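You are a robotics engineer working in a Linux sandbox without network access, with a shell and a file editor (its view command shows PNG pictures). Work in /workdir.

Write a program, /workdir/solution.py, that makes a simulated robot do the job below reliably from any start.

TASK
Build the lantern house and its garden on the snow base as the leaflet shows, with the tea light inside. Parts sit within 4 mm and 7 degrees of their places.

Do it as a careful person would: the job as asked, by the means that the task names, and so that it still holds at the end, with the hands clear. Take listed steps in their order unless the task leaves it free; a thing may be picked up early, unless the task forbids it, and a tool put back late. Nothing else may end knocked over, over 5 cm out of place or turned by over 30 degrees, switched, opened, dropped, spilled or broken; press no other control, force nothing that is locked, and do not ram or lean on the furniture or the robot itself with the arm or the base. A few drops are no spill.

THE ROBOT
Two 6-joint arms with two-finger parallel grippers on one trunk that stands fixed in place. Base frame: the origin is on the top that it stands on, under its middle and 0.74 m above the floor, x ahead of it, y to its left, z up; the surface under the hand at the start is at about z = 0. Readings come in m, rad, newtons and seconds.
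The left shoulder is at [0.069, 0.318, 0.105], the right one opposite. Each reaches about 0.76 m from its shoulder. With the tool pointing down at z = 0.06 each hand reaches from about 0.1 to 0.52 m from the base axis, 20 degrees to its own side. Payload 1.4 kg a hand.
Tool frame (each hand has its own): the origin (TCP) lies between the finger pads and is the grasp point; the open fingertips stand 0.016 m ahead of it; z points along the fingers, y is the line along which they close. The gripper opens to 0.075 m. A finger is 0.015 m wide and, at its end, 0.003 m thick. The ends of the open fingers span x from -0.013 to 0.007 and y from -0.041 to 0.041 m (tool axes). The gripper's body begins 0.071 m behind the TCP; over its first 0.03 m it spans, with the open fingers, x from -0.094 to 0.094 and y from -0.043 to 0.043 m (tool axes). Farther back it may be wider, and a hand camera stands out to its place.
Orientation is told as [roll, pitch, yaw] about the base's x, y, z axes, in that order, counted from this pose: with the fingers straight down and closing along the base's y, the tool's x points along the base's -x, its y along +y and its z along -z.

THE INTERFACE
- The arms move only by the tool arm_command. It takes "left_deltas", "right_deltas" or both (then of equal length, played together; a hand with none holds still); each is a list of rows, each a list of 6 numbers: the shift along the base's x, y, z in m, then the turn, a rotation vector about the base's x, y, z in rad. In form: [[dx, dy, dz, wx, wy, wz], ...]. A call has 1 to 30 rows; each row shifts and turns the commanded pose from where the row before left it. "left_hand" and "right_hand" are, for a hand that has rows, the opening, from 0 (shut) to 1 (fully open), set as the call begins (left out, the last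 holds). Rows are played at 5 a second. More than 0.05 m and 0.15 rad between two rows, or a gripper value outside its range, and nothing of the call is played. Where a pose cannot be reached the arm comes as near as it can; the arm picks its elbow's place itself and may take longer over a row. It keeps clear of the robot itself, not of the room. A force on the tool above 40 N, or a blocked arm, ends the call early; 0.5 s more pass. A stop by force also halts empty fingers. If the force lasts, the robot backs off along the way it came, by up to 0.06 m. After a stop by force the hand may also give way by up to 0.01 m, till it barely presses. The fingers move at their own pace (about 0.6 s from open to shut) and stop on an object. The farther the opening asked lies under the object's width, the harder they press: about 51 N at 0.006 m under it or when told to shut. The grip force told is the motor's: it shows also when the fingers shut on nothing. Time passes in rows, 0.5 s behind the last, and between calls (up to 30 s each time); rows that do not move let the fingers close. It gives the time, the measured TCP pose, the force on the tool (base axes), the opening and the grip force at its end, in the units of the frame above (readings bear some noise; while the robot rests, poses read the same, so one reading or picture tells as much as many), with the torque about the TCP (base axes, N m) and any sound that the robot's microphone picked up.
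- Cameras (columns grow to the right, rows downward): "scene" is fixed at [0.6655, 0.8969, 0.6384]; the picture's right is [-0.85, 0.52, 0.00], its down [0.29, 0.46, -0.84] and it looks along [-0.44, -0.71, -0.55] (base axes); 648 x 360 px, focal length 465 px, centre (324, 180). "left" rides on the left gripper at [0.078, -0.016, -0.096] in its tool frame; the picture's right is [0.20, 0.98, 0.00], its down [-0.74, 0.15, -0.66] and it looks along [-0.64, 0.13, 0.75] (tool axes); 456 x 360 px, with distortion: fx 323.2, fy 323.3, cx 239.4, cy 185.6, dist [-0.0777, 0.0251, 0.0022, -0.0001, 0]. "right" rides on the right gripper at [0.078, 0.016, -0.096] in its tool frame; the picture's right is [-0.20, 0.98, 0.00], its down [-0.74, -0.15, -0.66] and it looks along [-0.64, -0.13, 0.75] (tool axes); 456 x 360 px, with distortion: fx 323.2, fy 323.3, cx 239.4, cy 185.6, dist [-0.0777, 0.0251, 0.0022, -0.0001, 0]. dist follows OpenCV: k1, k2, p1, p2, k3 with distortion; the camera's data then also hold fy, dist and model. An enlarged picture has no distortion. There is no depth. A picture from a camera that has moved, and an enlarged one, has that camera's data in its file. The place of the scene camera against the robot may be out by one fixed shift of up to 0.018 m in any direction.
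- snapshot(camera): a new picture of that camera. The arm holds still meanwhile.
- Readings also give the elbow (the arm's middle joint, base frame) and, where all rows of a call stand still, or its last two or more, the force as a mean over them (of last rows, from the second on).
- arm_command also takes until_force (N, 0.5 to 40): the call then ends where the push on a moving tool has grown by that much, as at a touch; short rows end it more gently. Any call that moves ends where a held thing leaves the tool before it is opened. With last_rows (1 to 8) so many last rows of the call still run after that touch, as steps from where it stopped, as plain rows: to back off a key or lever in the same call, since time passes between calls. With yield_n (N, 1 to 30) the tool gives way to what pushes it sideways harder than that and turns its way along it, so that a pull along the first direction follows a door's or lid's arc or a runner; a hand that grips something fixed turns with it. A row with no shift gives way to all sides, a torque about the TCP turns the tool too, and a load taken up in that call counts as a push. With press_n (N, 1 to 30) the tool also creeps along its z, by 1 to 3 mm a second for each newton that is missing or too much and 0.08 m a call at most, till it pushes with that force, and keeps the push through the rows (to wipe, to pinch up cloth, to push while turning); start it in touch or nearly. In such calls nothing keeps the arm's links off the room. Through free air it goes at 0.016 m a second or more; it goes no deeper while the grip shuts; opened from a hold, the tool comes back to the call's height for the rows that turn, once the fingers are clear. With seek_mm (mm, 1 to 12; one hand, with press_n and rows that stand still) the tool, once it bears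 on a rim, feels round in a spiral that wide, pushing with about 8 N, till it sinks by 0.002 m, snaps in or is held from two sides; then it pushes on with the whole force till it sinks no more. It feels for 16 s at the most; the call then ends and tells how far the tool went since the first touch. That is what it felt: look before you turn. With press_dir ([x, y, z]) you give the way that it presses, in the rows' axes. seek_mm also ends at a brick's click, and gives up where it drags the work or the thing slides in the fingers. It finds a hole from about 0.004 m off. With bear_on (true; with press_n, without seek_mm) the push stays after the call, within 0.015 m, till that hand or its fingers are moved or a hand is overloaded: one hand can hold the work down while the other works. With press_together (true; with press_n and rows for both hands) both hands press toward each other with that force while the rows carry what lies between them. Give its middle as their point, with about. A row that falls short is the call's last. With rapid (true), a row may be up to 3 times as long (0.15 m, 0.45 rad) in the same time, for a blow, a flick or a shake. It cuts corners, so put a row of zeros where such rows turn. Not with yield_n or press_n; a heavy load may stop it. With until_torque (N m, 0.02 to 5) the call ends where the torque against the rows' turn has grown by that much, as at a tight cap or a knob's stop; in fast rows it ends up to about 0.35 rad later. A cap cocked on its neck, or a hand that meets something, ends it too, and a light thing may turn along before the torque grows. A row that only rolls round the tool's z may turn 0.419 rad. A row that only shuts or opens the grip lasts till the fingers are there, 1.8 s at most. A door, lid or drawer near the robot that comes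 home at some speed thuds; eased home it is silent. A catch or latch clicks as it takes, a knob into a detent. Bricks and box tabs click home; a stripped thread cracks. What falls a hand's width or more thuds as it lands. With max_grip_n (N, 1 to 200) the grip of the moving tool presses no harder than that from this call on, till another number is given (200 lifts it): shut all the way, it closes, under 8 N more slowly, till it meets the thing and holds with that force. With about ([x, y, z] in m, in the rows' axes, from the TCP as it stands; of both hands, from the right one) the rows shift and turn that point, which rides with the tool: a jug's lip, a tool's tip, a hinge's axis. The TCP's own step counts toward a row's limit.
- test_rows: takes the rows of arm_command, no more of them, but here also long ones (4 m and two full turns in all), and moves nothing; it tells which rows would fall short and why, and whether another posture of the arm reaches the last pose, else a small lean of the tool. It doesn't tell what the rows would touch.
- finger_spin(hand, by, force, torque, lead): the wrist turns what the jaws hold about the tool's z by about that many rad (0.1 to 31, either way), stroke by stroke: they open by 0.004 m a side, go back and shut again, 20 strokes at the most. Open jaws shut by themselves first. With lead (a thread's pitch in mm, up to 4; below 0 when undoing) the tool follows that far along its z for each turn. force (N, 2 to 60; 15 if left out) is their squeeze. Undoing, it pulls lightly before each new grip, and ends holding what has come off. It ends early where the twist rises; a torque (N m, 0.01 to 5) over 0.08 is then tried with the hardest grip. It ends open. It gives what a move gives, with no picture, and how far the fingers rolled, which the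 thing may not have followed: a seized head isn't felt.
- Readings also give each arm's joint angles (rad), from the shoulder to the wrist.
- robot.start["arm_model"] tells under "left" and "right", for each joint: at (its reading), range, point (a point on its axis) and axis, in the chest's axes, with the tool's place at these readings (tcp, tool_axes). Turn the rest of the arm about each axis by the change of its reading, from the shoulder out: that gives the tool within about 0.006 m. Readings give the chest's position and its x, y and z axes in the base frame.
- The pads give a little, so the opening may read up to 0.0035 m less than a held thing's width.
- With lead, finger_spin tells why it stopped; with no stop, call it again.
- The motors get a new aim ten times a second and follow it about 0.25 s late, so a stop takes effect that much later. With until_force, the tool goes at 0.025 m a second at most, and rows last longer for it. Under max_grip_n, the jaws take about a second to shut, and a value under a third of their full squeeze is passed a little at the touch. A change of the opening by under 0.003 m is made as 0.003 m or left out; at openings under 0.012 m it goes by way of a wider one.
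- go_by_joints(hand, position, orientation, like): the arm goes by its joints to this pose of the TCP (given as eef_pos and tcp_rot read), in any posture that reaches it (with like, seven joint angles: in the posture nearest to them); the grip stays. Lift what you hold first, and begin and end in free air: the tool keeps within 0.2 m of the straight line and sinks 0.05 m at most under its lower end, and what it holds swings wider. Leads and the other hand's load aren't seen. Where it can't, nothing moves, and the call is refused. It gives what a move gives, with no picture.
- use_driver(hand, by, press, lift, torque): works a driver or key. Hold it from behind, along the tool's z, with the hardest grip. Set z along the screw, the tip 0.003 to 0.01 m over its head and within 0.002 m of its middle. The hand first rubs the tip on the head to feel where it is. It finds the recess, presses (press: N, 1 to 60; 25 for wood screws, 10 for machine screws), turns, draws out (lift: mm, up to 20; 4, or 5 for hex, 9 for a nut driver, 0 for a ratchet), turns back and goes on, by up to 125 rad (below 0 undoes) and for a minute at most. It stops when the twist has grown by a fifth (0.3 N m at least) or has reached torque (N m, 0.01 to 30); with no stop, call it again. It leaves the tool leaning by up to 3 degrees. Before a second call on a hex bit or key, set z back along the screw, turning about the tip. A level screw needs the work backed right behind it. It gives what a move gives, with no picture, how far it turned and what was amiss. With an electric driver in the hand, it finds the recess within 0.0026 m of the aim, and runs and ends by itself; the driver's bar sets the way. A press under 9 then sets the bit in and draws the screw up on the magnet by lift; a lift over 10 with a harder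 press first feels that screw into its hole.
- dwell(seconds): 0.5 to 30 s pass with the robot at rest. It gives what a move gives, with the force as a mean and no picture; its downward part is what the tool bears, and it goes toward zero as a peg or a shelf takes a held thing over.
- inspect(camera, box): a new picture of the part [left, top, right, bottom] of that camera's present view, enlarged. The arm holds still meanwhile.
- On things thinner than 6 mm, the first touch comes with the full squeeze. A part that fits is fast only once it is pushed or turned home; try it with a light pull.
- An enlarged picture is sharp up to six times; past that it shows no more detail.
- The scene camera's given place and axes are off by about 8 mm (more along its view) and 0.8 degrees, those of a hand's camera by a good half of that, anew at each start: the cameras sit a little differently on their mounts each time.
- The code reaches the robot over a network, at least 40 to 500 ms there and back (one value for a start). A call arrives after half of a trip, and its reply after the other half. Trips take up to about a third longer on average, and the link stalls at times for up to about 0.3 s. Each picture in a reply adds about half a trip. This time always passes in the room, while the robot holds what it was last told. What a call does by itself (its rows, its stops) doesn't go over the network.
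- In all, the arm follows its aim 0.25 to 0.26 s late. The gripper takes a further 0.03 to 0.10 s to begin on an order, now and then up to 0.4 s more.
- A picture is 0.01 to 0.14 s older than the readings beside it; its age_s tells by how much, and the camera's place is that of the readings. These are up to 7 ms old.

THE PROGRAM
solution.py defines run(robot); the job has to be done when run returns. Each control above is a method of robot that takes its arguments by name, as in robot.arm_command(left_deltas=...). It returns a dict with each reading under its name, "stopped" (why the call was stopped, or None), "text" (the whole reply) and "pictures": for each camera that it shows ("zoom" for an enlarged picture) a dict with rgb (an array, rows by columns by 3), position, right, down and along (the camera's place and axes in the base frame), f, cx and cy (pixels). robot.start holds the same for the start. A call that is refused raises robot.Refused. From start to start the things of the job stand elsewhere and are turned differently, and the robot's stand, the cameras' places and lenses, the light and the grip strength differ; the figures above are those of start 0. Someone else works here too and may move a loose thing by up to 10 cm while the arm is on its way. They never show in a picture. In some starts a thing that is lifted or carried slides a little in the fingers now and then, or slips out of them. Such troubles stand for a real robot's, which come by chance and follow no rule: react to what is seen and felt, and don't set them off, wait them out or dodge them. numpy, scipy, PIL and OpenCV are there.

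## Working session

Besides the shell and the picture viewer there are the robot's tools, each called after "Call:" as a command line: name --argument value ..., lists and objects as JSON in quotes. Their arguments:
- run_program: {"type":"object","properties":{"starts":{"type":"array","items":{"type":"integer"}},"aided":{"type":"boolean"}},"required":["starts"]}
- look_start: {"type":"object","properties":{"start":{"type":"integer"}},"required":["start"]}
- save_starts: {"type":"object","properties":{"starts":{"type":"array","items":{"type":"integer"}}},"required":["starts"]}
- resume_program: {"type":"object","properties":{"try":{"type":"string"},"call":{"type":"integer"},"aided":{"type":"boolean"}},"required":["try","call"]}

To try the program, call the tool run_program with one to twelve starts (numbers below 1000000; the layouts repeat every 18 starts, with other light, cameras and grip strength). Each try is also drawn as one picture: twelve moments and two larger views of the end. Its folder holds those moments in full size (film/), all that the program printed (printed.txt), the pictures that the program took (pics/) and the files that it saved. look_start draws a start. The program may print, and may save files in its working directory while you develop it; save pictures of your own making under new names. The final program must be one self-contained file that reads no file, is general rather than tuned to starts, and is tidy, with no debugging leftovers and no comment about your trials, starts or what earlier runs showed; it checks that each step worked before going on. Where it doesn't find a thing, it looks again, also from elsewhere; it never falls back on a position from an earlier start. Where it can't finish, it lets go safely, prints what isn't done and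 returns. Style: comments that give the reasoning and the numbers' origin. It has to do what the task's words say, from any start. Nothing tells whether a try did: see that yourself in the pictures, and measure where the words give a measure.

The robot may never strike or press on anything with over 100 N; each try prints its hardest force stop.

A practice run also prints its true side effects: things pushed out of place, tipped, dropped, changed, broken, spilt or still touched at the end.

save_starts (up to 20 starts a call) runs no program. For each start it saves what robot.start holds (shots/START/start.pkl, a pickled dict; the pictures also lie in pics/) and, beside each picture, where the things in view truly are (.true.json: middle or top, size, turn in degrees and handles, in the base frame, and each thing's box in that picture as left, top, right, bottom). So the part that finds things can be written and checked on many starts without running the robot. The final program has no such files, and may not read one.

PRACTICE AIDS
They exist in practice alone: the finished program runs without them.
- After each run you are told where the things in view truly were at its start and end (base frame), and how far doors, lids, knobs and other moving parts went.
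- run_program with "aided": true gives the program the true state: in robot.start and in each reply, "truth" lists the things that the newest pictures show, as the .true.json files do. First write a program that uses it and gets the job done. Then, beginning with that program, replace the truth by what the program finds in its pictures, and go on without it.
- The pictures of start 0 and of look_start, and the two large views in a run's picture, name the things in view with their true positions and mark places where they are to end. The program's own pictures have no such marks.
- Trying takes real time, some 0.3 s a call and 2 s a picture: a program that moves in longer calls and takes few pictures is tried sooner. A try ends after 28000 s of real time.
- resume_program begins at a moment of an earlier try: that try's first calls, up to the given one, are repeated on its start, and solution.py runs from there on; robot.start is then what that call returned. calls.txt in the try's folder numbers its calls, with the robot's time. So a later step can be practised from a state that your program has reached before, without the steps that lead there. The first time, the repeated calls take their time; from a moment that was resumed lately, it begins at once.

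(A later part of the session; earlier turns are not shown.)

```bash
cd /workdir; sed -n 264,284p src/j_job.py; cat src/h_scene.py
```

```text
        A hand that picks up a fallen thing would meet the table in standing it up, so the thing is to change hands."""
        holds = self.holds_on(thing)
        taking = {arm: holds[arm].taking() for arm in arms}
        ways = self.ways_home(thing, holds, taking) if tilt_of(thing.pose) < 1 else []
        for arm in [] if any(np.isfinite(way[0]).any() for way in ways) else arms:
            onward = np.min([way[0] for way in self.ways_home(thing, holds, {self.other(arm): 0})], 0)
            ways.append((holds[arm].passing(taking[arm], holds[self.other(arm)], onward), arm, None))
        prices, arm, thing.target = min(ways, key=lambda way: way[0].min())
        for k in cheapest(prices, 1):
            print("  plan", arm.hand, round(prices[k], 1), k[0] // len(LEANS), round(LEANS[k[0] % len(LEANS)] / DEG), "RELAY" * (thing.target is not thing.home))
            return arm, holds[arm].tools[k], holds[arm].widths[k[0]]
        raise Trouble(f"there is no hold on the {thing.name}")

    def plan_passing(self, giver):
        """The other arm's hold on the giver's load, its width, the seat that it goes to, and the giver's joint angles."""
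        thing, taker, holds = giver.load, self.other(giver), self.holds_on(giver.load)
        ways = self.ways_home(thing, holds, {taker: 0})
        prices = holds[taker].beside(np.min([way[0] for way in ways], 0), giver, inv(thing.on_host), giver.load_width)
        for k in cheapest(prices, 12):
            q = meeting(holds[giver], holds[taker], holds[taker].tools[k])
            if q is not None:


# ---------------------------------------------------------------- finding the things

# Joint angles after the first. Surveying, the camera looks down from 0.49 m and the hand stays within 0.21 m of the foot.
SURVEYING = [-0.70, 1.62, 1.44, 1.05, 1.85]
PARKED = [-0.25, 0.75, 0.35, 1.57, 0.0]
SWEEP_END, SWEEP_STEP = 40 * DEG, 35 * DEG
# Big and plain things come first, so that they are not mistaken for the small ones.
SEARCH_ORDER = ("base", "rack", "garden block", "roof", "red gable", "left wall", "right wall", "white gable", "tall tree",
                "small tree", "tea light", "snowman", "chimney", "star", "fence", "hat")

# Doubts: how far something usually is, and at worst, from where it is thought (mm along, then degrees about, x, y and z).
# They are the misses that the arms' fitted errors leave, and the play of the parts.
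UNITS = np.repeat([MM, DEG], 3)
FLAT = [3, 3, 1.5, 0.3, 0.3, 0.7], [10, 10, 2, 0.4, 0.4, 4]                      # a board that lies on the table
OTHER_ARM = [4, 4, 3, 0.5, 0.5, 0.7], [10, 10, 6, 1, 1, 2]                       # the same, seen by the other arm
STILL = [1.5, 1.5, 1, 0.2, 0.2, 0.5], FLAT[1]                                    # the same, seen again from the same place
LOOSE = [3, 3, 1.5, 0.7, 0.7, 3], [6, 6, 2, 4, 4, 10]                            # a part that is to be taken
JUST_SEEN = [1.5, 1.5, 1, 0.5, 0.5, 1], LOOSE[1]
SEATED = [1.5, 1.5, 1, 0.7, 0.7, 0.7], [3, 3, 4, 4, 4, 4]                        # a part against the base
SIDELONG = [3, 3, 3, 2, 2, 1], [6, 6, 6, 8, 8, 4]                                # a part that one camera has seen
OFFERED = [5, 5, 5, 1.5, 1.5, 1.5], [12, 12, 12, 4, 4, 4]                        # a part in the other hand
SLID = [4, 1, 4, 2, 7, 2], [9, 1, 9, 2, 25, 2]                                   # a part in the fingers, in the tool's axes
HELD = [1.5, 0.4, 1.5, 0.8, 0.8, 0.5], *SLID
DABBED = [1.5, 0.4, 1.5, 0.8, 3, 0.5], *SLID                                     # a round part swivels when it is pushed
SLIDING = [1, 0, 1, 0, 1, 0]                                                     # the ways in which it can move there


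class Scene:
    """What is known of the table, and the looks that find it out."""

    def __init__(self, robot):
        self.arms = [Arm(robot, hand) for hand in HANDS]
        self.things = kit()
        self.base, self.leaflet = self.things["base"], self.things["leaflet"]
        self.shots, self.sightings = [], []
        self.parking = {arm: np.r_[max(arm.q[0], 0), PARKED] for arm in self.arms}
        for arm in self.arms:
            self.sightings += Shot(arm, robot.start["pictures"][arm.hand]).sight_fingers()

    def other(self, arm):
        return self.arms[arm is self.arms[0]]

    def bodies(self, but=()):
        return [(t.body, t.pose, 0) for t in self.things.values() if t.placed and t not in but]

    def borne(self, thing):
        """What the thing bears, and where each is in its frame."""
        direct = {t: t.on_host for t in self.things.values() if t.host is thing}
        return {**direct, **{top: T @ on for t, T in direct.items() for top, on in self.borne(t).items()}}

    def whole(self, thing, parts):
        """The shape of the thing with these of the parts that it bears."""
        pieces = [piece for t, T in self.borne(thing).items() if t in parts for piece in t.body.pieces_at(T)]
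        return Body(*thing.body.pieces, *pieces) if pieces else thing.body

    def obstacles(self, arm, but=(), alone=False):
        """Everything that this arm must keep clear of; `alone`, once the other is parked.

        The room's wall is right behind the leaflet."""
        other = self.other(arm)
        fixed = [(MAST, np.eye(4), 0), (FOOT, foot_pose(other.hand), 0), *UNSEEN,
                 *other.as_obstacles(0.015, self.parking[other] if alone else None)]
        if self.leaflet.found:
            fixed.append((WALL, self.leaflet.pose @ spot(0, 290, 0), 0))
        return [(body, T, margin + arm.doubt) for body, T, margin in fixed + self.bodies([arm.load, *but])]

    def travel(self, arm, goal, but=(), rest=1):
        rows = route(arm, arm.q, goal, self.obstacles(arm, but), arm.gap, arm.cargo())
        if rows is None:
            raise Trouble(f"the {arm.hand} arm finds no free way")
        arm.play(rows, rest)

    def park(self, arm):
        if np.abs(arm.q - self.parking[arm]).max() > 0.15:
            self.travel(arm, self.parking[arm], rest=0)

    def look(self, arm, *window):
        shot = arm.look(*window)
        fixed = [(MAST, np.eye(4))] + [(FOOT, foot_pose(hand)) for hand in HANDS]
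        lumps = [apply(T, lump) for body, T in fixed for lump in body.lumps]
        shot.robot_lumps = lumps + arm.lumps() + self.other(arm).lumps()
        if self.base.found:
            top = apply(self.base.pose, self.base.body.top)
            shot.balance(top[~hidden(place_of(shot.pose), top, self.bodies([self.base]))])
        self.shots.append(shot)
        return shot

    def go_to_any(self, arm, postures):
        """Go to the first of these postures that the arm can get to, and tell whether there was one."""
        for q in postures[:3]:
            rows = route(arm, arm.q, q, self.obstacles(arm), arm.gap, arm.cargo())
            if rows is not None:
                arm.play(rows, rest=2)
                return True

    def look_from(self, arm, postures, *window):
        self.park(self.other(arm))
        return self.go_to_any(arm, postures) and self.look(arm, *window)

    def watch(self, arm, points, worth, tool, mount, screens):
        """Send an arm where it sees these points, each of its own worth, across the line of sight of the camera on this
        tool and best along that tool's closing line. Tells whether it got there."""
        q, shown, lines = viewpoints(arm, points, (0.25, 0.75), self.obstacles(arm) + self.other(arm).as_obstacles(0.035), screens)
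        own = unit(place_of(tool @ mount) - points.mean(0))
        prices = norm(lines) - shown @ worth - np.abs(unit(lines) @ tool[:3, 1]) + 2 * (unit(lines) @ own) ** 2
        if not len(q): print("  nowatch", arm.hand)
        else: k = prices.argmin();print("  watch", len(q), shown[k, :30].mean().round(2), shown[k, 30:].mean().round(2), norm(lines[k]).round(2), (unit(lines[k]) @ tool[:3, :3]).round(2), (unit(lines[k]) @ own).round(2))
        return self.go_to_any(arm, q[np.argsort(prices)])

    def first_sweep(self):
        """Nothing is known yet, so each arm draws in over its foot and only turns from there towards the middle."""
        for arm in self.arms:
            q = arm.q
            rise = inverse(arm.hand, stepped(arm.pose, np.r_[0.03 * EZ, turn(2, -SIDE[arm.hand] * q[0])[:3, :3] @ EY * -0.12]))[0]
            arm.play(paced(arm.hand, dense([q, rise, [q[0], -0.5, 1.6, 1.3, *q[4:]], [q[0], *SURVEYING]])))
        for arm in self.arms:
            start = arm.q[0]
            for swing in np.linspace(start, SWEEP_END, int(np.ceil((SWEEP_END - start) / SWEEP_STEP)) + 1):
                arm.play(paced(arm.hand, dense([arm.q, [swing, *SURVEYING]])), rest=2)
                self.look(arm)
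            arm.play(paced(arm.hand, dense([arm.q, [self.parking[arm][0], *SURVEYING], self.parking[arm]])), rest=0)

    def within_reach(self, poses):
        x, y, z = place_of(poses).T
        return (x > -0.15) & (np.hypot(x - arm_foot("left")[0], np.maximum(np.abs(y) - arm_foot("left")[1], 0)) < 0.68)

    def sight_base(self, shot):
        """Find the base in one picture, however the camera may point, and keep what that tells about the arm."""
        def possible(T):
            near = norm(place_of(T) - place_of(self.base.pose)) < 0.12 if self.base.found else self.within_reach(T)
            return near & (np.abs(T[:, 2, 3]) < 0.06) & (tilt_of(T) < 0.15)

        poses = refine([shot], self.base, guesses([shot], self.base.body, self.base.rests, 3000), possible, 0.35, 3)[0]
        starts = [T @ guise for T in poses for guise in self.base.guises] + [self.base.pose] * self.base.found
        fits = [Fit(self.base.body, T, [shot], [0.03] * 3 + [0.1] * 3, shot.pose, (16, 10, 7, 6, 4, 3, 2)) for T in starts]
        fit = max(fits, key=Fit.merit, default=None)
        if fit and fit.support > 0.75 and fit.count > 170:
            self.sightings.append(Sighting(shot.arm, shot, fit, inverse(shot.arm.hand, shot.reading)[0]))
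            self.base.pose = calibrate(self.arms, self.sightings, self.base.pose if self.base.found else fit.pose)
            for each in self.shots:
                each.locate()

    def sighted(self, arm):
        return [s.q for s in self.sightings if s.arm is arm and s.q is not None]

    def calibrate_arm(self, arm, wanted=4):
        """Look at the base from postures that differ as much as may be."""
        wanted += len(self.sighted(arm))
        for _ in range(8):
            points = apply(self.base.pose, self.base.body.top[::3])
            q, shown = views(arm, points, self.obstacles(arm), (0.22, 0.55))
            novelty = cdist(q, np.reshape(self.sighted(arm) + [arm.q], (-1, 6))).min(1)
            shot = self.look_from(arm, q[np.argsort(-np.minimum(shown.mean(1), 0.7) * 6 - np.minimum(novelty, 2))])
            if shot:
                self.sight_base(shot)
            if len(self.sighted(arm)) >= wanted:
                arm.doubt = 0
                return

    def search(self, thing, shots, possible, rests=None, poses=None):
        """The likeliest pose of a thing, with what it bears, and how well the pictures bear it out.

        It rests on the table, unless other rests or whole poses are given to start from."""
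        borne, loose = self.borne(thing), rests is not None or poses is not None
        for shot in shots:
            shot.known = shot.table.copy()
            shot.explain(shot.robot_lumps, (BLACK, SLATE, WHITE))
            for t in self.things.values():
                if t.found and t is not thing and t not in borne:
                    shot.explain([apply(t.pose, lump) for lump in t.body.lumps], None if t.printed else t.body.paints)
        sought = Thing(thing.name, self.whole(thing, borne), guises=2) if borne else thing
        if poses is None:
            poses = guesses(shots, sought.body, rests if loose else sought.rests, 3000 * (1 + 4 * loose))
        poses = refine(shots, sought, poses, possible, loose, 3 + 2 * loose)[0]
        if len(sought.guises) == 2 > len(sought.turns):
            poses = (poses[:2, None] @ sought.guises).reshape(-1, 4, 4)
        best, doubt = (None, 0), [0.01] * 3 + [0.2] * 3 if loose else [0.02, 0.02, 0.002, 0.01, 0.01, 0.2]
        for T in poses:
            fit = Fit(sought.body, T, shots, doubt, reaches=(8, 6, 4, 3), obstacles=self.bodies([thing, *borne]))
            score = fit.support * agreement(shots, sought.body, fit.pose[None], 0.1 * sought.body.radius)[0]
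            if score > best[1]:
                best = fit.pose, score
        return best

    def look_at(self, thing, T, arm=None, towards=None, side=np.zeros(3)):
        """A slanting picture of the thing if it has pose T, from near by or else enlarged.

        If it may be, it is taken by the given arm, not far from its posture `towards`, and from the thing's given side."""
        near = np.array([0.17, 0.27]) + 1.3 * thing.body.radius
        for arms, distances in (([arm] if arm else self.arms, near), (self.arms, (near[0], 0.7))):
            options = []
            for each in arms:
                screens = self.bodies([thing, *self.borne(thing), each.load])
                q, shown, lines = viewpoints(each, apply(T, thing.body.dots), distances, self.obstacles(each, alone=True), screens)
                shown = shown.mean(1)
                way = norm((q - (towards if each is arm else each.q)) * JOINT_LEVER)
                prices = (way + 2 * np.abs(unit(lines)[:, 2] - 0.8) - 2 * shown - 2 * unit(lines) @ T[:3, :3] @ side
                          + norm(lines) + bool(each.load))
                options += [(price, each, posture) for price, posture in zip(prices[shown > 0.3], q[shown > 0.3])]
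            for _, each, posture in sorted(options, key=lambda option: option[0])[:4]:
                shot = self.look_from(each, [posture], apply(T, thing.body.middle[None])[0], thing.body.radius + 0.08)
                if shot:
                    return shot

    def search_fallen(self, thing, shots, possible, tries):
        """The same for a part that may lie or lean anyhow. One try in three finds such a pose; the table is likelier."""
        def free(T):
            dots = apply(T, thing.body.dots)
            room = np.minimum(dots[..., 2].min(1), clearance(dots, np.zeros(dots.shape[1]), others))
            return possible(T) & (room > -7 * MM)

        others = self.bodies([thing, *self.missing()])
        found = [self.search(thing, shots, free, tumbles(thing)) for _ in range(tries)]
        return max([self.search(thing, shots, possible)] + [(T, 0.9 * score) for T, score in found], key=lambda each: each[1])

    def find(self, thing):
        """Search the pictures, and make sure of the best guess from near by; from two sides, if it may have fallen."""
        def near(T):
            return norm(place_of(T) - place_of(guess)) < thing.body.radius * (1 + fallen) + 0.03

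        fallen = bool(thing.grips and thing.placed)
        guess, score = self.search_fallen(thing, self.shots, self.within_reach, 3 * fallen)
        shot = score > 0.02 and self.look_at(thing, guess)
        if not shot:
            return False
        s0 = score
        T, score = self.search_fallen(thing, [shot], near, 4 * fallen)
        s1 = score
        if fallen and score > 0.1:
            second = self.look_at(thing, T, shot.arm, shot.q, unit(np.cross(EZ, place_of(shot.pose) - place_of(T))) @ T[:3, :3])
            T, score = self.search_fallen(thing, [shot, second] if second else [shot], near, 8)
        print("find", thing.name, round(s0, 2), round(s1, 2), round(score, 2), T is not None and (place_of(T).round(3), round(tilt_of(T) / DEG)))
        if score > 0.12:
            thing.put(None, T)
        return thing.found

    def give_up(self, thing):
        thing.lose()
        raise Trouble(f"the {thing.name} is not where it was")

    def missing(self):
        return [thing for thing in map(self.things.get, SEARCH_ORDER) if thing.root is thing and not thing.found]

    def take_stock(self):
        """Find all that is missing, in the pictures at hand and in as many more as it takes."""
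        for thing in self.missing():
            shot = thing.placed and self.look_at(thing, thing.pose)
            if shot and self.track(thing, shot, FLAT, least=0.6):
                thing.lost = False
        for attempt in range(16):
            missing = self.missing()
            if not missing:
                return
            if not any([self.find(thing) for thing in missing]):
                points = self.table_points()
                if missing[0].placed:
                    points = points[norm((points - place_of(missing[0].pose))[:, :2]) < 0.15 + 0.05 * attempt]
                self.look_around(points)
        raise Trouble(f"the {missing[0].name} is nowhere to be seen")

    def find_leaflet(self, shots):
        """It faces the base. Pale walls and floors look much like it, so one search alone may go astray."""
        def possible(T):
            x, y, _ = place_of(inv(T) @ self.base.pose).T
            return self.within_reach(T) & (np.abs(x) < -y)

        self.leaflet.pose = max((self.search(self.leaflet, shots, possible) for _ in range(4)), key=lambda found: found[1])[0]

    def survey(self):
        self.first_sweep()
        for shot in self.shots:
            self.sight_base(shot)
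        if not self.base.found:
            raise Trouble("the base is nowhere to be seen")
        self.find_leaflet([shot for shot in self.shots if self.sighted(shot.arm)])
        for arm in self.arms:
            self.calibrate_arm(arm)
        self.find_leaflet(self.shots)
        if not self.leaflet.found:
            raise Trouble("the leaflet is nowhere to be seen")
        self.take_stock()

    def fit(self, thing, shot, doubts, frame=None, least=0.4, rider=None, hints=()):
        """Fit a thing near where it is thought to be, along with the plates in its slots and another rider, if given.

        Gives False if it is not there, and None if too little of it is in view to say. It is off by about the first of the
        doubts unless a later one explains the picture well, and better; they hold about its foot unless a frame is given."""
        frame = pose(p=place_of(thing.pose)) if frame is None else frame
        roofed = self.things["roof"].host is thing           # the roof may make the walls lean
        riders = [t for t in self.borne(thing) if t.name in SLOTS and not roofed or t is rider]
        body, screens = self.whole(thing, riders), self.bodies([thing, *riders]) + self.other(shot.arm).as_obstacles(0)
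        zoom = np.clip(shot.lens.focal[0] / norm(place_of(shot.pose) - place_of(frame)) / 1600, 1, shot.lens.focal[0] / 300)
        best, enough = None, max(30, 500 * thing.body.radius)
        for doubt, count, good, wider in zip(doubts * UNITS, (3, 9, 9), (0.7, 0.55, 0), (1, 1.7, 2.2)):
            starts = [thing.pose, *hints, *moved(thing.pose, doubt * RANDOM.normal(size=(count, 6)), frame)]
            fit = max((Fit(body, thing.pose, [shot], doubt, frame, (8, 6, 4, 3, 2), screens, T, wider * zoom) for T in starts), key=Fit.merit)
            if best is None or fit.merit() > 1.2 * best.merit() and fit.support > 0.6 and fit.count > enough:
                best, wide = fit, best is not None
            if best.support > good or best.expected < enough:  # in a sliver, a wide look takes a shadow's edge for the thing's
                break
        fit = best
        d = step_between(np.eye(4), inv(frame) @ fit.pose @ inv(thing.pose) @ frame)
        print("   track", shot.arm.hand[0], thing.name, "WIDE" * wide, round(fit.support, 2), fit.count, (d[:3] / MM).round(1), (d[3:] / DEG).round(1))
        shot.fits = getattr(shot, "fits", []) + [(t.name, inv(shot.pose) @ fit.pose @ T, fit.support) for t, T in {thing: np.eye(4), **self.borne(thing)}.items() if t is thing or t in riders]
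        if best.expected < enough:
            return best if best.support > 0.7 else None
        return best.support > least and best

    def track(self, thing, shot, *args, **options):
        """Move the thing to where the picture shows it."""
        fit = self.fit(thing, shot, *args, **options)
        if fit:
            thing.pose = fit.pose
        return fit

    def anchor(self, thing, shot, *args, **options):
        """Move the picture's camera till it shows the thing where that is thought to be."""
        fit = self.fit(thing, shot, *args, **options)
        if fit:
            shot.pose = thing.pose @ inv(fit.pose) @ shot.pose
        return fit

    def table_points(self):
        """Places on the table, within reach, where a loose thing could stand. The leaflet's stand begins at its foot."""
        x, y = combinations(np.arange(-0.1, 0.72, 0.03), np.arange(-0.69, 0.7, 0.03))
        points = np.stack([x, y, 0.02 + 0 * x], 1)
        taken = UNSEEN + [(WALL, self.leaflet.pose @ spot(0, y, 0), 0) for y in (290, 600)] + [(MAST, np.eye(4), 0)]
        taken += [(STAND, self.leaflet.pose, 0)] + [(FOOT, foot_pose(hand), 0) for hand in HANDS]
        return points[self.within_reach(pose(p=points)) & (clearance(points[:, None], np.zeros(1), taken) > 0.01)]

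    def look_around(self, points):
        """Take the picture that shows most of those points that the pictures at hand show least.

        A point that proved to be hidden is wanted less too, as it may be hidden from everywhere."""
        wanted = np.ones(len(points))
        for shot in self.shots:
            eye = place_of(shot.pose)
            covered = hidden(eye, points + 0.01 * EZ, self.bodies() + [(MAST, np.eye(4), 0)])
            wanted *= 1 - shot.shows(shot.pixels(points)) * np.clip(1.8 - 2.4 * norm(points - eye), 0, 0.9) * (1 - 0.4 * covered)
        options = []
        for arm in self.arms:
            q, shown = views(arm, points, self.obstacles(arm), (0.3, 0.45))
            gain = (shown @ wanted) * (1 if self.shots[-1].arm is arm else 0.8)
            if len(q) and not arm.doubt:
                options.append((gain.max(), arm, q[np.argsort(-gain)]))
        for _, arm, postures in sorted(options, key=lambda option: -option[0]):
            shot = self.look_from(arm, postures)
            if shot:
                return shot
```

```bash
cd /workdir; cat src/d_kit.py src/i_grasp.py
```

```text
# ---------------------------------------------------------------- the kit
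# Sizes are in mm, measured by fitting each shape to close pictures of the part; the places are the leaflet's.
# A part's origin is the middle of its foot. The base's x runs to the right and its y away from the garden path.

BASE_TOP, TAB, PEG_DEPTH = 20, 9.5, 10
WELL, WELL_RADIUS, WELL_DEPTH = (-5, 15), 19.7, 7
SLOTS = {"left wall": (-47.5, 15, 90), "right wall": (37.5, 15, 90), "red gable": (-5, -27, 0),
         "white gable": (-5, 57, 0), "fence": (-78, -66, 0)}
HOLES = {"star": (-98, -18), "small tree": (95, 50), "tall tree": (-98, 45), "snowman": (92, -40)}
RACK_SLOTS = {"white gable": 105, "red gable": 50, "right wall": -5, "left wall": -60, "fence": -115}
BLOCK_TOP = 16
STAR_HOLE = (35, 0)


def spot(x, y, z, yaw=0):
    return standing(x * MM, y * MM, z * MM, yaw * DEG)


def cut(x, y, length, width, top, paint):
    """The rim of a rectangular opening in a top face."""
    return Mark([(u, v, top) for u, v in rectangle(x - length / 2, x + length / 2, y - width / 2, y + width / 2)[::-1]], EZ, paint)


def bore(x, y, radius, top, paint):
    return Mark([(u, v, top) for u, v in arc(radius, x, y, 360, 20, 18)], EZ, paint)


def ball(radius, z):
    return turned(arc(radius, 0, z, -80, 80, 17))


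def peg(top):
    return turned([(3, 0), (4, 1), (4, top)], WOOD)


def plate(right_half, paint, *windows):
    """A plate on its tab. Heights count from the shoulder; the windows are printed on both faces."""
    pieces = [Solid(mirrored([(x, z + TAB) for x, z in right_half]), 5, paint),
              Solid(mirrored([(23.7, 0), (24.9, 1.2), (24.9, TAB + 1)]), 4.6, BIRCH)]
    for x0, x1, z0, z1 in windows:
        for s in (1, -1):
            pieces.append(Mark([(s * x, -s * 2.5, z + TAB) for x, z in rectangle(x0, x1, z0, z1)[::-1]], -s * EY, paint))
    return pieces


def base_body():
    slots = [cut(x, y, *((5.4, 50.4) if yaw else (50.4, 5.4)), BASE_TOP, WHITE) for x, y, yaw in SLOTS.values()]
    holes = [bore(x, y, 4.25, BASE_TOP, WHITE) for x, y in HOLES.values()]
    path = cut(-5, -57.5, 28, 51, BASE_TOP, WHITE)
    slab = Solid(rectangle(-130, 130, 2.5, BASE_TOP), 170)  # it stands on low feet
    return Body(slab, bore(*WELL, WELL_RADIUS, BASE_TOP, WHITE), path, *slots, *holes)


def fence_body():
    pickets = [p for x in (30, 15, 0) for p in ((x + 4, 8), (x + 4, 30.5), (x, 35), (x - 4, 30.5), (x - 4, 8))]
    return Body(*plate([(36, 0), (36, 8)] + pickets[:-2], WOOD), Solid(rectangle(-36, 36, 18.5 + TAB, 24.3 + TAB), 4, WOOD))


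def roof_body():
    """The ridge runs along x."""
    slopes = Solid([(0, 57.6), (57.5, 0), (60, 2.6), (0, 62.6), (-60, 2.6), (-57.5, 0)], 110, SLATE, spot(0, 0, 0, 90))
    return Body(slopes, Solid(rectangle(-55, 55, 59, 79), 18), bore(0, 0, 4.3, 79, WHITE))


def star_body():
    points = [arc((18, 7.9)[k % 2], 0, 95, 90 + 36 * k, 0, 1)[0] for k in range(10)]
    return Body(peg(89), Solid(points, 9, GOLD))


def snowman_body():
    """He looks along -y."""
    nose = turned([(2.2, 12), (0.3, 22)], ORANGE, spot(0, 0, 54.1) @ turn(0, np.pi / 2))
    return Body(peg(11), ball(18, 27.8), ball(13, 54.1), rod(11.4, 42.6, 45.7, BLUE),
                turned([(3, 66), (3, 74.5), (1.5, 76)], WOOD), nose)


# Points of the snowman's nose, eyes and buttons, and their paints.
FACE = np.array([(0, -y, 54.1) for y in range(14, 20)]
                + [(4.7, -12, 58.5), (-4.7, -12, 58.5), (0, -16.7, 20), (0, -18.6, 27), (0, -17.6, 33.8)]) * MM
FACE_PAINTS = np.array([ORANGE] * 6 + [BLACK] * 5)


def leaflet_body():
    """The board leans back from y = -96 at its foot to y = 96 at its top."""
    return Body(Solid([(-96.5, 2), (-93, 0), (96.5, 263), (93, 265)], 420, WHITE, turn(2, np.pi / 2)))


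class Seat:
    """A place for a part on a host (None for the table). A tab or peg sinks into it by `depth`; with none, the part is
    only laid there. It comes down off the place by `aside` (the host's axes), clear of its neighbours."""

    def __init__(self, host, on_host, depth=0, aside=(0, 0, 0)):
        self.host, self.on_host, self.depth, self.own_aside = host, on_host, depth * MM, np.array(aside) * MM

    @property
    def pose(self):
        return self.on_host if self.host is None else self.host.pose @ self.on_host

    @property
    def aside(self):
        return self.pose[:3, :3] @ self.own_aside


class Thing:
    """Something on the table. Its pose is kept against its `host`: the thing or the arm that bears it, if any."""

    def __init__(self, name, body, turns=1, rests=(0,), grips=(), guises=None):
        self.name, self.body, self.grips = name, body, grips
        self.squeeze = 15 if name == "tea light" else 40  # newtons; its shell is thin plastic, and all else is wood
        self.printed = name == "leaflet" or name in SLOTS
        self.turns, self.guises = (turn(2, np.arange(n) * 2 * np.pi / n) for n in (turns, guises or turns))
        self.has_face = len(self.turns) < len(self.guises)
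        self.rests = np.array([shift(z=-apply(T, body.edges[:, 0])[:, 2].min(initial=0)) @ T for T in turn(0, np.array(rests) * DEG)])
        self.host, self.on_host, self.lost = None, None, False
        self.home, self.spares, self.target = None, [], None   # its seat in the leaflet, others that fit it, the next one

    @property
    def pose(self):
        return self.on_host if self.host is None else self.host.pose @ self.on_host

    @pose.setter
    def pose(self, T):
        self.on_host = T if self.host is None else inv(self.host.pose) @ T

    @property
    def root(self):
        return self.host.root if isinstance(self.host, Thing) else self

    @property
    def placed(self):
        """Whether it has a pose at all, be it only the one where it was last seen."""
        return self.root.on_host is not None

    @property
    def found(self):
        return self.placed and not self.root.lost

    @property
    def at_home(self):
        return self.host is self.home.host and norm(self.miss(self.home)[:3]) < 0.01

    def put(self, host, T):
        self.host, self.lost = host, False
        self.pose = T

    def level(self):
        """Lay a board flat on the table again, after looks that have placed it against one arm's posture."""
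        self.pose = standing(*place_of(self.pose)[:2], 0, yaw_of(self.pose))

    def lose(self):
        self.put(None, self.pose)
        self.lost = True

    def miss(self, seat):
        """The step from the thing's place on the seat to where its middle is, for the best of its like turns."""
        middle = shift(z=self.body.middle[2])
        steps = step_between(np.eye(4), inv(seat.pose @ self.turns @ middle) @ self.pose @ middle)
        return steps[norm(steps[:, 3:]).argmin()] * [1, 1, 1, 1, 1, len(self.turns) < ROUND]


ROUND = 24                                               # a round part is tried at so many turns about its axis


def grip(z, width, price=0.0, x=0, tips=8, turn_by=0):
    """The fingers close on a point (x, z) of the part, along its y unless turned, and reach `tips` beyond it."""
    return spot(x, 0, z, turn_by), width * MM, tips * MM, price


def kit():
    """The things by name, the parts in the leaflet's order.

    turns: in how many turns about its axis a part is the same. guises: in how many its outline alone is.
    rests: the tilts (degrees) at which it can rest.
    """
    gable = [(45, 0), (45, 65), (0, 110)]
    wall = Body(*plate([(39, 0), (39, 62.5)], RED, (4.9, 31.4, 20.5, 48.8), (-31.4, -4.9, 20.5, 48.8)))
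    tea_light = Body(turned([(18, 0), (19, 1), (19, 18.3), (18, 20)]), turned([(2.8, 20), (4.5, 26), (3.2, 32), (0.5, 38)], AMBER))
    small_tree = [(16.5, 20), (16.5, 23), (9.9, 38.3), (13.1, 38.3), (5.9, 55.4), (8.5, 55.4), (1.1, 75)]
    tall_tree = [(22, 20), (22, 25), (13.3, 50), (17.5, 50), (7.85, 78), (11.3, 78), (1, 110)]
    tab_grip = grip(1.5, 49.8, 2, tips=2.5, turn_by=90)        # for a plate that lies flat
    corner_grip = grip(12, 5, 3, 27)                           # for one that has fallen and leans on something
    wall_grips = [grip(52, 5), grip(52, 5, 2, 27), corner_grip, tab_grip]
    gable_grips = [grip(95, 5), grip(78, 5, 0.2), grip(62, 5, 0.5, 25), corner_grip, tab_grip]
    things = [
        Thing("base", base_body(), guises=2),
        Thing("leaflet", leaflet_body()),
        Thing("rack", Body(block(110, 270, BLOCK_TOP, BEECH), *(cut(0, y, 50.4, 5.4, BLOCK_TOP, BEECH) for y in RACK_SLOTS.values()))),
        Thing("garden block", Body(block(115, 210, BLOCK_TOP, BEECH))),
        Thing("tea light", tea_light, ROUND, (0, 90), [grip(16, 38, tips=5)]),
        Thing("left wall", wall, 2, (0, 90), wall_grips),
        Thing("right wall", wall, 2, (0, 90), wall_grips),
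        Thing("red gable", Body(*plate(gable, RED, (-15.2, 15.2, 0.5, 47.5), (-13.2, 13.2, 55.7, 84))), 2, (0, 90), gable_grips),
        Thing("white gable", Body(*plate(gable, WHITE, (-15.2, 15.2, 33.7, 66))), 2, (0, 90), gable_grips),
        Thing("roof", roof_body(), 2, (0,), [grip(72, 18)]),
        Thing("chimney", Body(peg(11.5), rod(8.5, 11.5, 39, ORANGE), rod(10.4, 39, 42.5)), ROUND, (0, 86, 180),
              [grip(40.5, 20.8), grip(17, 17, 3, tips=5), grip(5, 8, 3, tips=4)]),
        # A tree is held by its widest rim. Higher up, the fingertips may wedge on the cone below and press it down.
        # One that lies in a tight corner can be fetched out by its peg.
        Thing("tall tree", Body(peg(20), turned(tall_tree, DARK_GREEN)), ROUND, (0, 100),
              [grip(23, 44, tips=5), grip(50, 35, 5, tips=4), grip(9, 8, 2, tips=6)]),
        Thing("small tree", Body(peg(20), turned(small_tree, LIGHT_GREEN)), ROUND, (0, 102),
              [grip(22, 33, tips=5), grip(38.5, 26.2, 6, tips=3), grip(9, 8, 2, tips=6)]),
        Thing("star", star_body(), 2, (0, 90), [grip(95, 9), grip(60, 8, 1), grip(45, 8, 1.5, tips=4, turn_by=90)]),
        Thing("snowman", snowman_body(), 1, (0, 102), [grip(27.8, 36, tips=7), grip(54.1, 26, 2.5, tips=5)], guises=ROUND),
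        Thing("fence", fence_body(), 2, (0, 90), [grip(32, 5), grip(32, 5, 0.5, 15), grip(32, 5, 1, 28), tab_grip]),
        Thing("hat", Body(turned([(13.5, 0), (13.5, 3), (9.5, 3), (9.5, 18)], BLACK)), ROUND, (0, 105, 180),
              [grip(14, 19, tips=7), grip(1.5, 27, 5, tips=4)]),
    ]
    things = {thing.name: thing for thing in things}
    base, holes = things["base"], []
    for name, (x, y, yaw) in SLOTS.items():
        thing, outward = things[name], {"red gable": -8, "white gable": 8}.get(name, 0)
        thing.home = Seat(base, spot(x, y, BASE_TOP - TAB, yaw), TAB, (0, outward, 0))
        thing.host, thing.on_host = things["rack"], spot(0, RACK_SLOTS[name], BLOCK_TOP - TAB)
        thing.spares = [Seat(thing.host, spot(0, y, BLOCK_TOP - TAB), TAB) for y in RACK_SLOTS.values()]
    for name, (x, y) in HOLES.items():
        things[name].home = Seat(base, spot(x, y, BASE_TOP - PEG_DEPTH), PEG_DEPTH)
        holes.append(things[name].home)
    for name in (*HOLES, "chimney"):
        things[name].spares = [Seat(base, hole.on_host, PEG_DEPTH) for hole in holes]
    # The gripper is just as wide as the way past the star, so the fence goes in leaning away by half its slot's play.
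    things["fence"].home.on_host = things["fence"].home.on_host @ turn(0, 2.5 * DEG)
    things["tea light"].home = Seat(base, spot(*WELL, BASE_TOP - WELL_DEPTH), WELL_DEPTH)
    things["roof"].home = Seat(base, spot(*WELL, 73, 90), 7)   # blocks under its slopes sink between the gables
    things["chimney"].home = Seat(things["roof"], spot(0, 0, 67.5), 11.5)
    things["hat"].home = Seat(things["snowman"], spot(0, 0, 67), 9)
    things["star"].host, things["star"].on_host = things["garden block"], spot(*STAR_HOLE, BLOCK_TOP - PEG_DEPTH)
    return things


# ---------------------------------------------------------------- how to hold a part

LEANS = np.r_[-170:-60:10, -60:60:5, 60:181:10] * DEG     # about the closing line; below 0 the camera sinks
SPARE = 0.012                                            # the fingers open this much wider than the part
BACK = 0.05                                              # the hand comes in, and leaves, along the fingers from this far
LIFT, HOVER = 0.013, 0.028                               # over its seat, a part is clear of it; and it is carried
RELAY = 6                                                # the price of taking a part anew on its way
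MEETING_ROOM = [0.15, -0.25, 0.18], [0.55, 0.25, 0.4]    # the corners of the space in which a part changes hands


def shortfall(value, least, enough):
    """A price that is nil from `enough` on, 1 at `least` and endless below."""
    return np.where(value < least, np.inf, np.clip((enough - value) / (enough - least), 0, 1) ** 2)


def cheapest(prices, count):
    """The indices of so many of the lowest prices that are not endless."""
    return zip(*np.unravel_index(np.argsort(prices, None)[:min(count, np.isfinite(prices).sum())], prices.shape))


def eased(arm, tools, most):
    """These poses, leant outward by up to `most` where the wrist would otherwise be near its stop."""
    axis = np.cross(unit((place_of(tools) - arm_foot(arm.hand)) * LEVEL), EZ)
    options = np.stack([stepped(tools, np.concatenate([0 * axis, share * most * axis], -1)) for share in (0, 0.3, 0.6, 1)])
    best = np.minimum(arm.reach(options)[1], 0.15).argmax(0)
    return np.take_along_axis(options, np.array(best)[None, ..., None, None], 0)[0]


def backed(arm, tools, share=1.0):
    return eased(arm, tools @ shift(z=-share * BACK), share * 0.25)


def raised(arm, tools, aside=np.zeros(3)):
    return eased(arm, pose(p=aside + HOVER * EZ) @ tools, 0.1)


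class Holds:
    """The ways in which an arm can hold a thing: tool poses in the thing's frame, by grip and lean, and by turn."""

    def __init__(self, arm, thing, obstacles):
        self.arm, self.thing, self.obstacles, self.known = arm, thing, obstacles, {}
        frames, self.widths, tips, price = (np.repeat(x, len(LEANS), 0) for x in zip(*thing.grips))
        leans = np.tile(LEANS, len(thing.grips))
        self.tools = thing.guises @ (frames @ turn(1, leans) @ FINGERS_DOWN @ pose(p=tips[:, None] * EZ - FINGERTIP))[:, None]
        self.prices = np.zeros(self.tools.shape[:2])
        for k, width in enumerate(self.widths):
            balls = tool_balls(arm.hand, width + 2 * MM)
            free = clearance(apply(self.tools[k], balls[:, :3]), balls[:, 3], [(thing.body, np.eye(4), 0)])
            foot = place_of(inv(self.tools[k, 0] @ arm.mount))
            self.prices[k] = price[k] + shortfall(free, 0.3 * MM, 0.6 * MM) + (np.arctan2(norm(foot[:2]), foot[2]) / 0.5) ** 2

    def taking(self):
        """The price of taking the thing with each hold. A poor hold matters less here than in leaving it."""
        T = self.thing.pose
        return station_prices(self.arm, self.thing, T, T @ self.tools, self.widths, 0.5 * self.prices, self.obstacles, np.zeros(3))

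    def leaving(self, seat):
        """The price of leaving the thing on the seat with each hold, in the best of its turns."""
        if seat not in self.known:
            T = seat.pose
            prices = station_prices(self.arm, self.thing, T, T @ self.tools, self.widths, 1.5 * self.prices, self.obstacles, seat.aside)
            self.known[seat] = np.min([np.roll(prices, k, 1) + price for k, price in enumerate(turning_prices(self.thing, seat))], 0)
        return self.known[seat]

    def beside(self, prices, giver, hold, width):
        """Add to the lowest of these prices what it costs to come in beside the giver's gripper, shut or open, in this hold."""
        gripper = np.vstack([tool_balls(giver.hand, width + more) for more in (0, SPARE)])
        gripper = [(Balls(gripper[:, :3], gripper[:, 3]), hold, 0)]
        totals = np.full_like(prices, np.inf)
        for k in cheapest(prices, 500):
            if prices[k] < totals.min() + 2:
                balls = tool_balls(self.arm.hand, self.widths[k[0]] + SPARE)
                free = clearance(apply(self.tools[k] @ shift(z=np.linspace(0, -BACK, 3)), balls[:, :3]), balls[:, 3], gripper)
                totals[k] = prices[k] + 8 * shortfall(free.min(), 3 * MM, 0.02)
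        return totals

    def passing(self, prices, other, onward):
        """Add what it costs to pass the thing to the other arm and go on from there. That takes long to work out, so it is
        done for the cheapest hold with each grip and with the camera on either side."""
        totals, kinds = np.full_like(prices, np.inf), np.arange(len(prices))[:, None] // (len(LEANS) // 2)
        for kind in np.unique(kinds):
            for k in cheapest(np.where(kinds == kind, prices, np.inf), 1):
                totals[k] = prices[k] + other.beside(onward, self.arm, self.tools[k], self.widths[k[0]]).min()
        return totals


def station_prices(arm, thing, T, tools, widths, prices, obstacles, aside):
    """Add to these prices what it costs to take the thing from pose T with each tool pose, or to leave it there."""
    reach = norm((place_of(tools) - arm_foot(arm.hand))[..., :2])
    prices = prices + (np.pi - tilt_of(tools)) ** 2 + (reach / 0.55) ** 4
    rooms, free = np.ones_like(prices), np.ones_like(prices)
    itself = [(thing.body, T, -4 * MM)]
    for way, more in ((lambda x: x, []), (lambda x: shift(z=LIFT) @ x, []), (lambda x: raised(arm, x, aside), []),
                      (lambda x: backed(arm, x, 0.5), itself), (lambda x: backed(arm, x), itself)):
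        for width in np.unique(widths):
            k = np.nonzero(np.isfinite(prices) & (rooms > 0.04) & (free > 2 * MM) & (widths == width)[:, None])
            if len(k[0]):
                q, room = arm.reach(way(tools[k]))
                rooms[k] = np.minimum(rooms[k], room)
                have, low = gaps(arm, q, obstacles + more, width + SPARE)
                upright = tilt_of(tools[k]) > 174 * DEG      # such fingers may touch the table
                free[k] = np.min([free[k], have.min(1), low + 4 * MM * upright], 0)
    return prices + 3 * shortfall(rooms, 0.04, 0.3) + 4 * shortfall(free, 2 * MM, 0.01)


def turning_prices(thing, seat):
    """What it costs to leave a thing on the seat in each of its guises: one that looks the wrong way is taken once more."""
    angle = np.abs(yaw_of(thing.guises))
    return np.where(angle > 1e-3, 8 + 3 * angle, 0) * (thing.has_face and seat is thing.home)


def meeting(giver, taker, hold):
    """Joint angles at which one arm can hold out its load and the other take it with this hold, or None.

    Few poses suit both wrists, so the best of many are shaken about and sifted again."""
    grips = {giver: inv(giver.arm.load.on_host), taker: hold}
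    T = pose(Rotation.random(20000, RANDOM).as_matrix(), RANDOM.uniform(*MEETING_ROOM, (20000, 3)))
    for size in (0.3, 0.2, 0.1, 0):
        room = np.min([each.arm.reach(T @ grip @ shift(z=-back))[1] for each, grip in grips.items() for back in (0, BACK)], 0)
        order = np.argsort((np.pi - tilt_of(T @ hold)) ** 2 + 5 * T[:, 2, 3] - 15 * np.minimum(room, 0.3))[:500]
        T = np.repeat(T[order], 10, 0) if size else T[order[room[order] > 0.1]]
        T = stepped(T, RANDOM.normal(size=(len(T), 6)) * size * np.repeat([0.2, 1], 3))
        T[:, :3, 3] = np.clip(place_of(T), *MEETING_ROOM)
    postures = [each.arm.reach(T @ grip)[0] for each, grip in grips.items()]
    free = np.min([gaps(each.arm, q, each.obstacles, FULL_GAP, each.arm.cargo())[0].min(1) for each, q in zip(grips, postures)], 0)
    for giving, taking in zip(*(q[free > TRAVEL_GAP] for q in postures)):
        (a, a_radii), (b, b_radii) = giver.arm.balls(giving, FULL_GAP), taker.arm.balls(taking, FULL_GAP)
        apart = cdist(a, b) - a_radii[:, None] - b_radii
        if min(apart[:LINK_COUNT].min(), apart[:, :LINK_COUNT].min()) > 0.03:
            print("  meet", len(T), (free > TRAVEL_GAP).sum(), place_of(forward(giver.arm.hand, giving)).round(2), joint_room(np.array([giving, taking])).round(2))
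            return giving
    print("  meet", len(T), (free > TRAVEL_GAP).sum())
```

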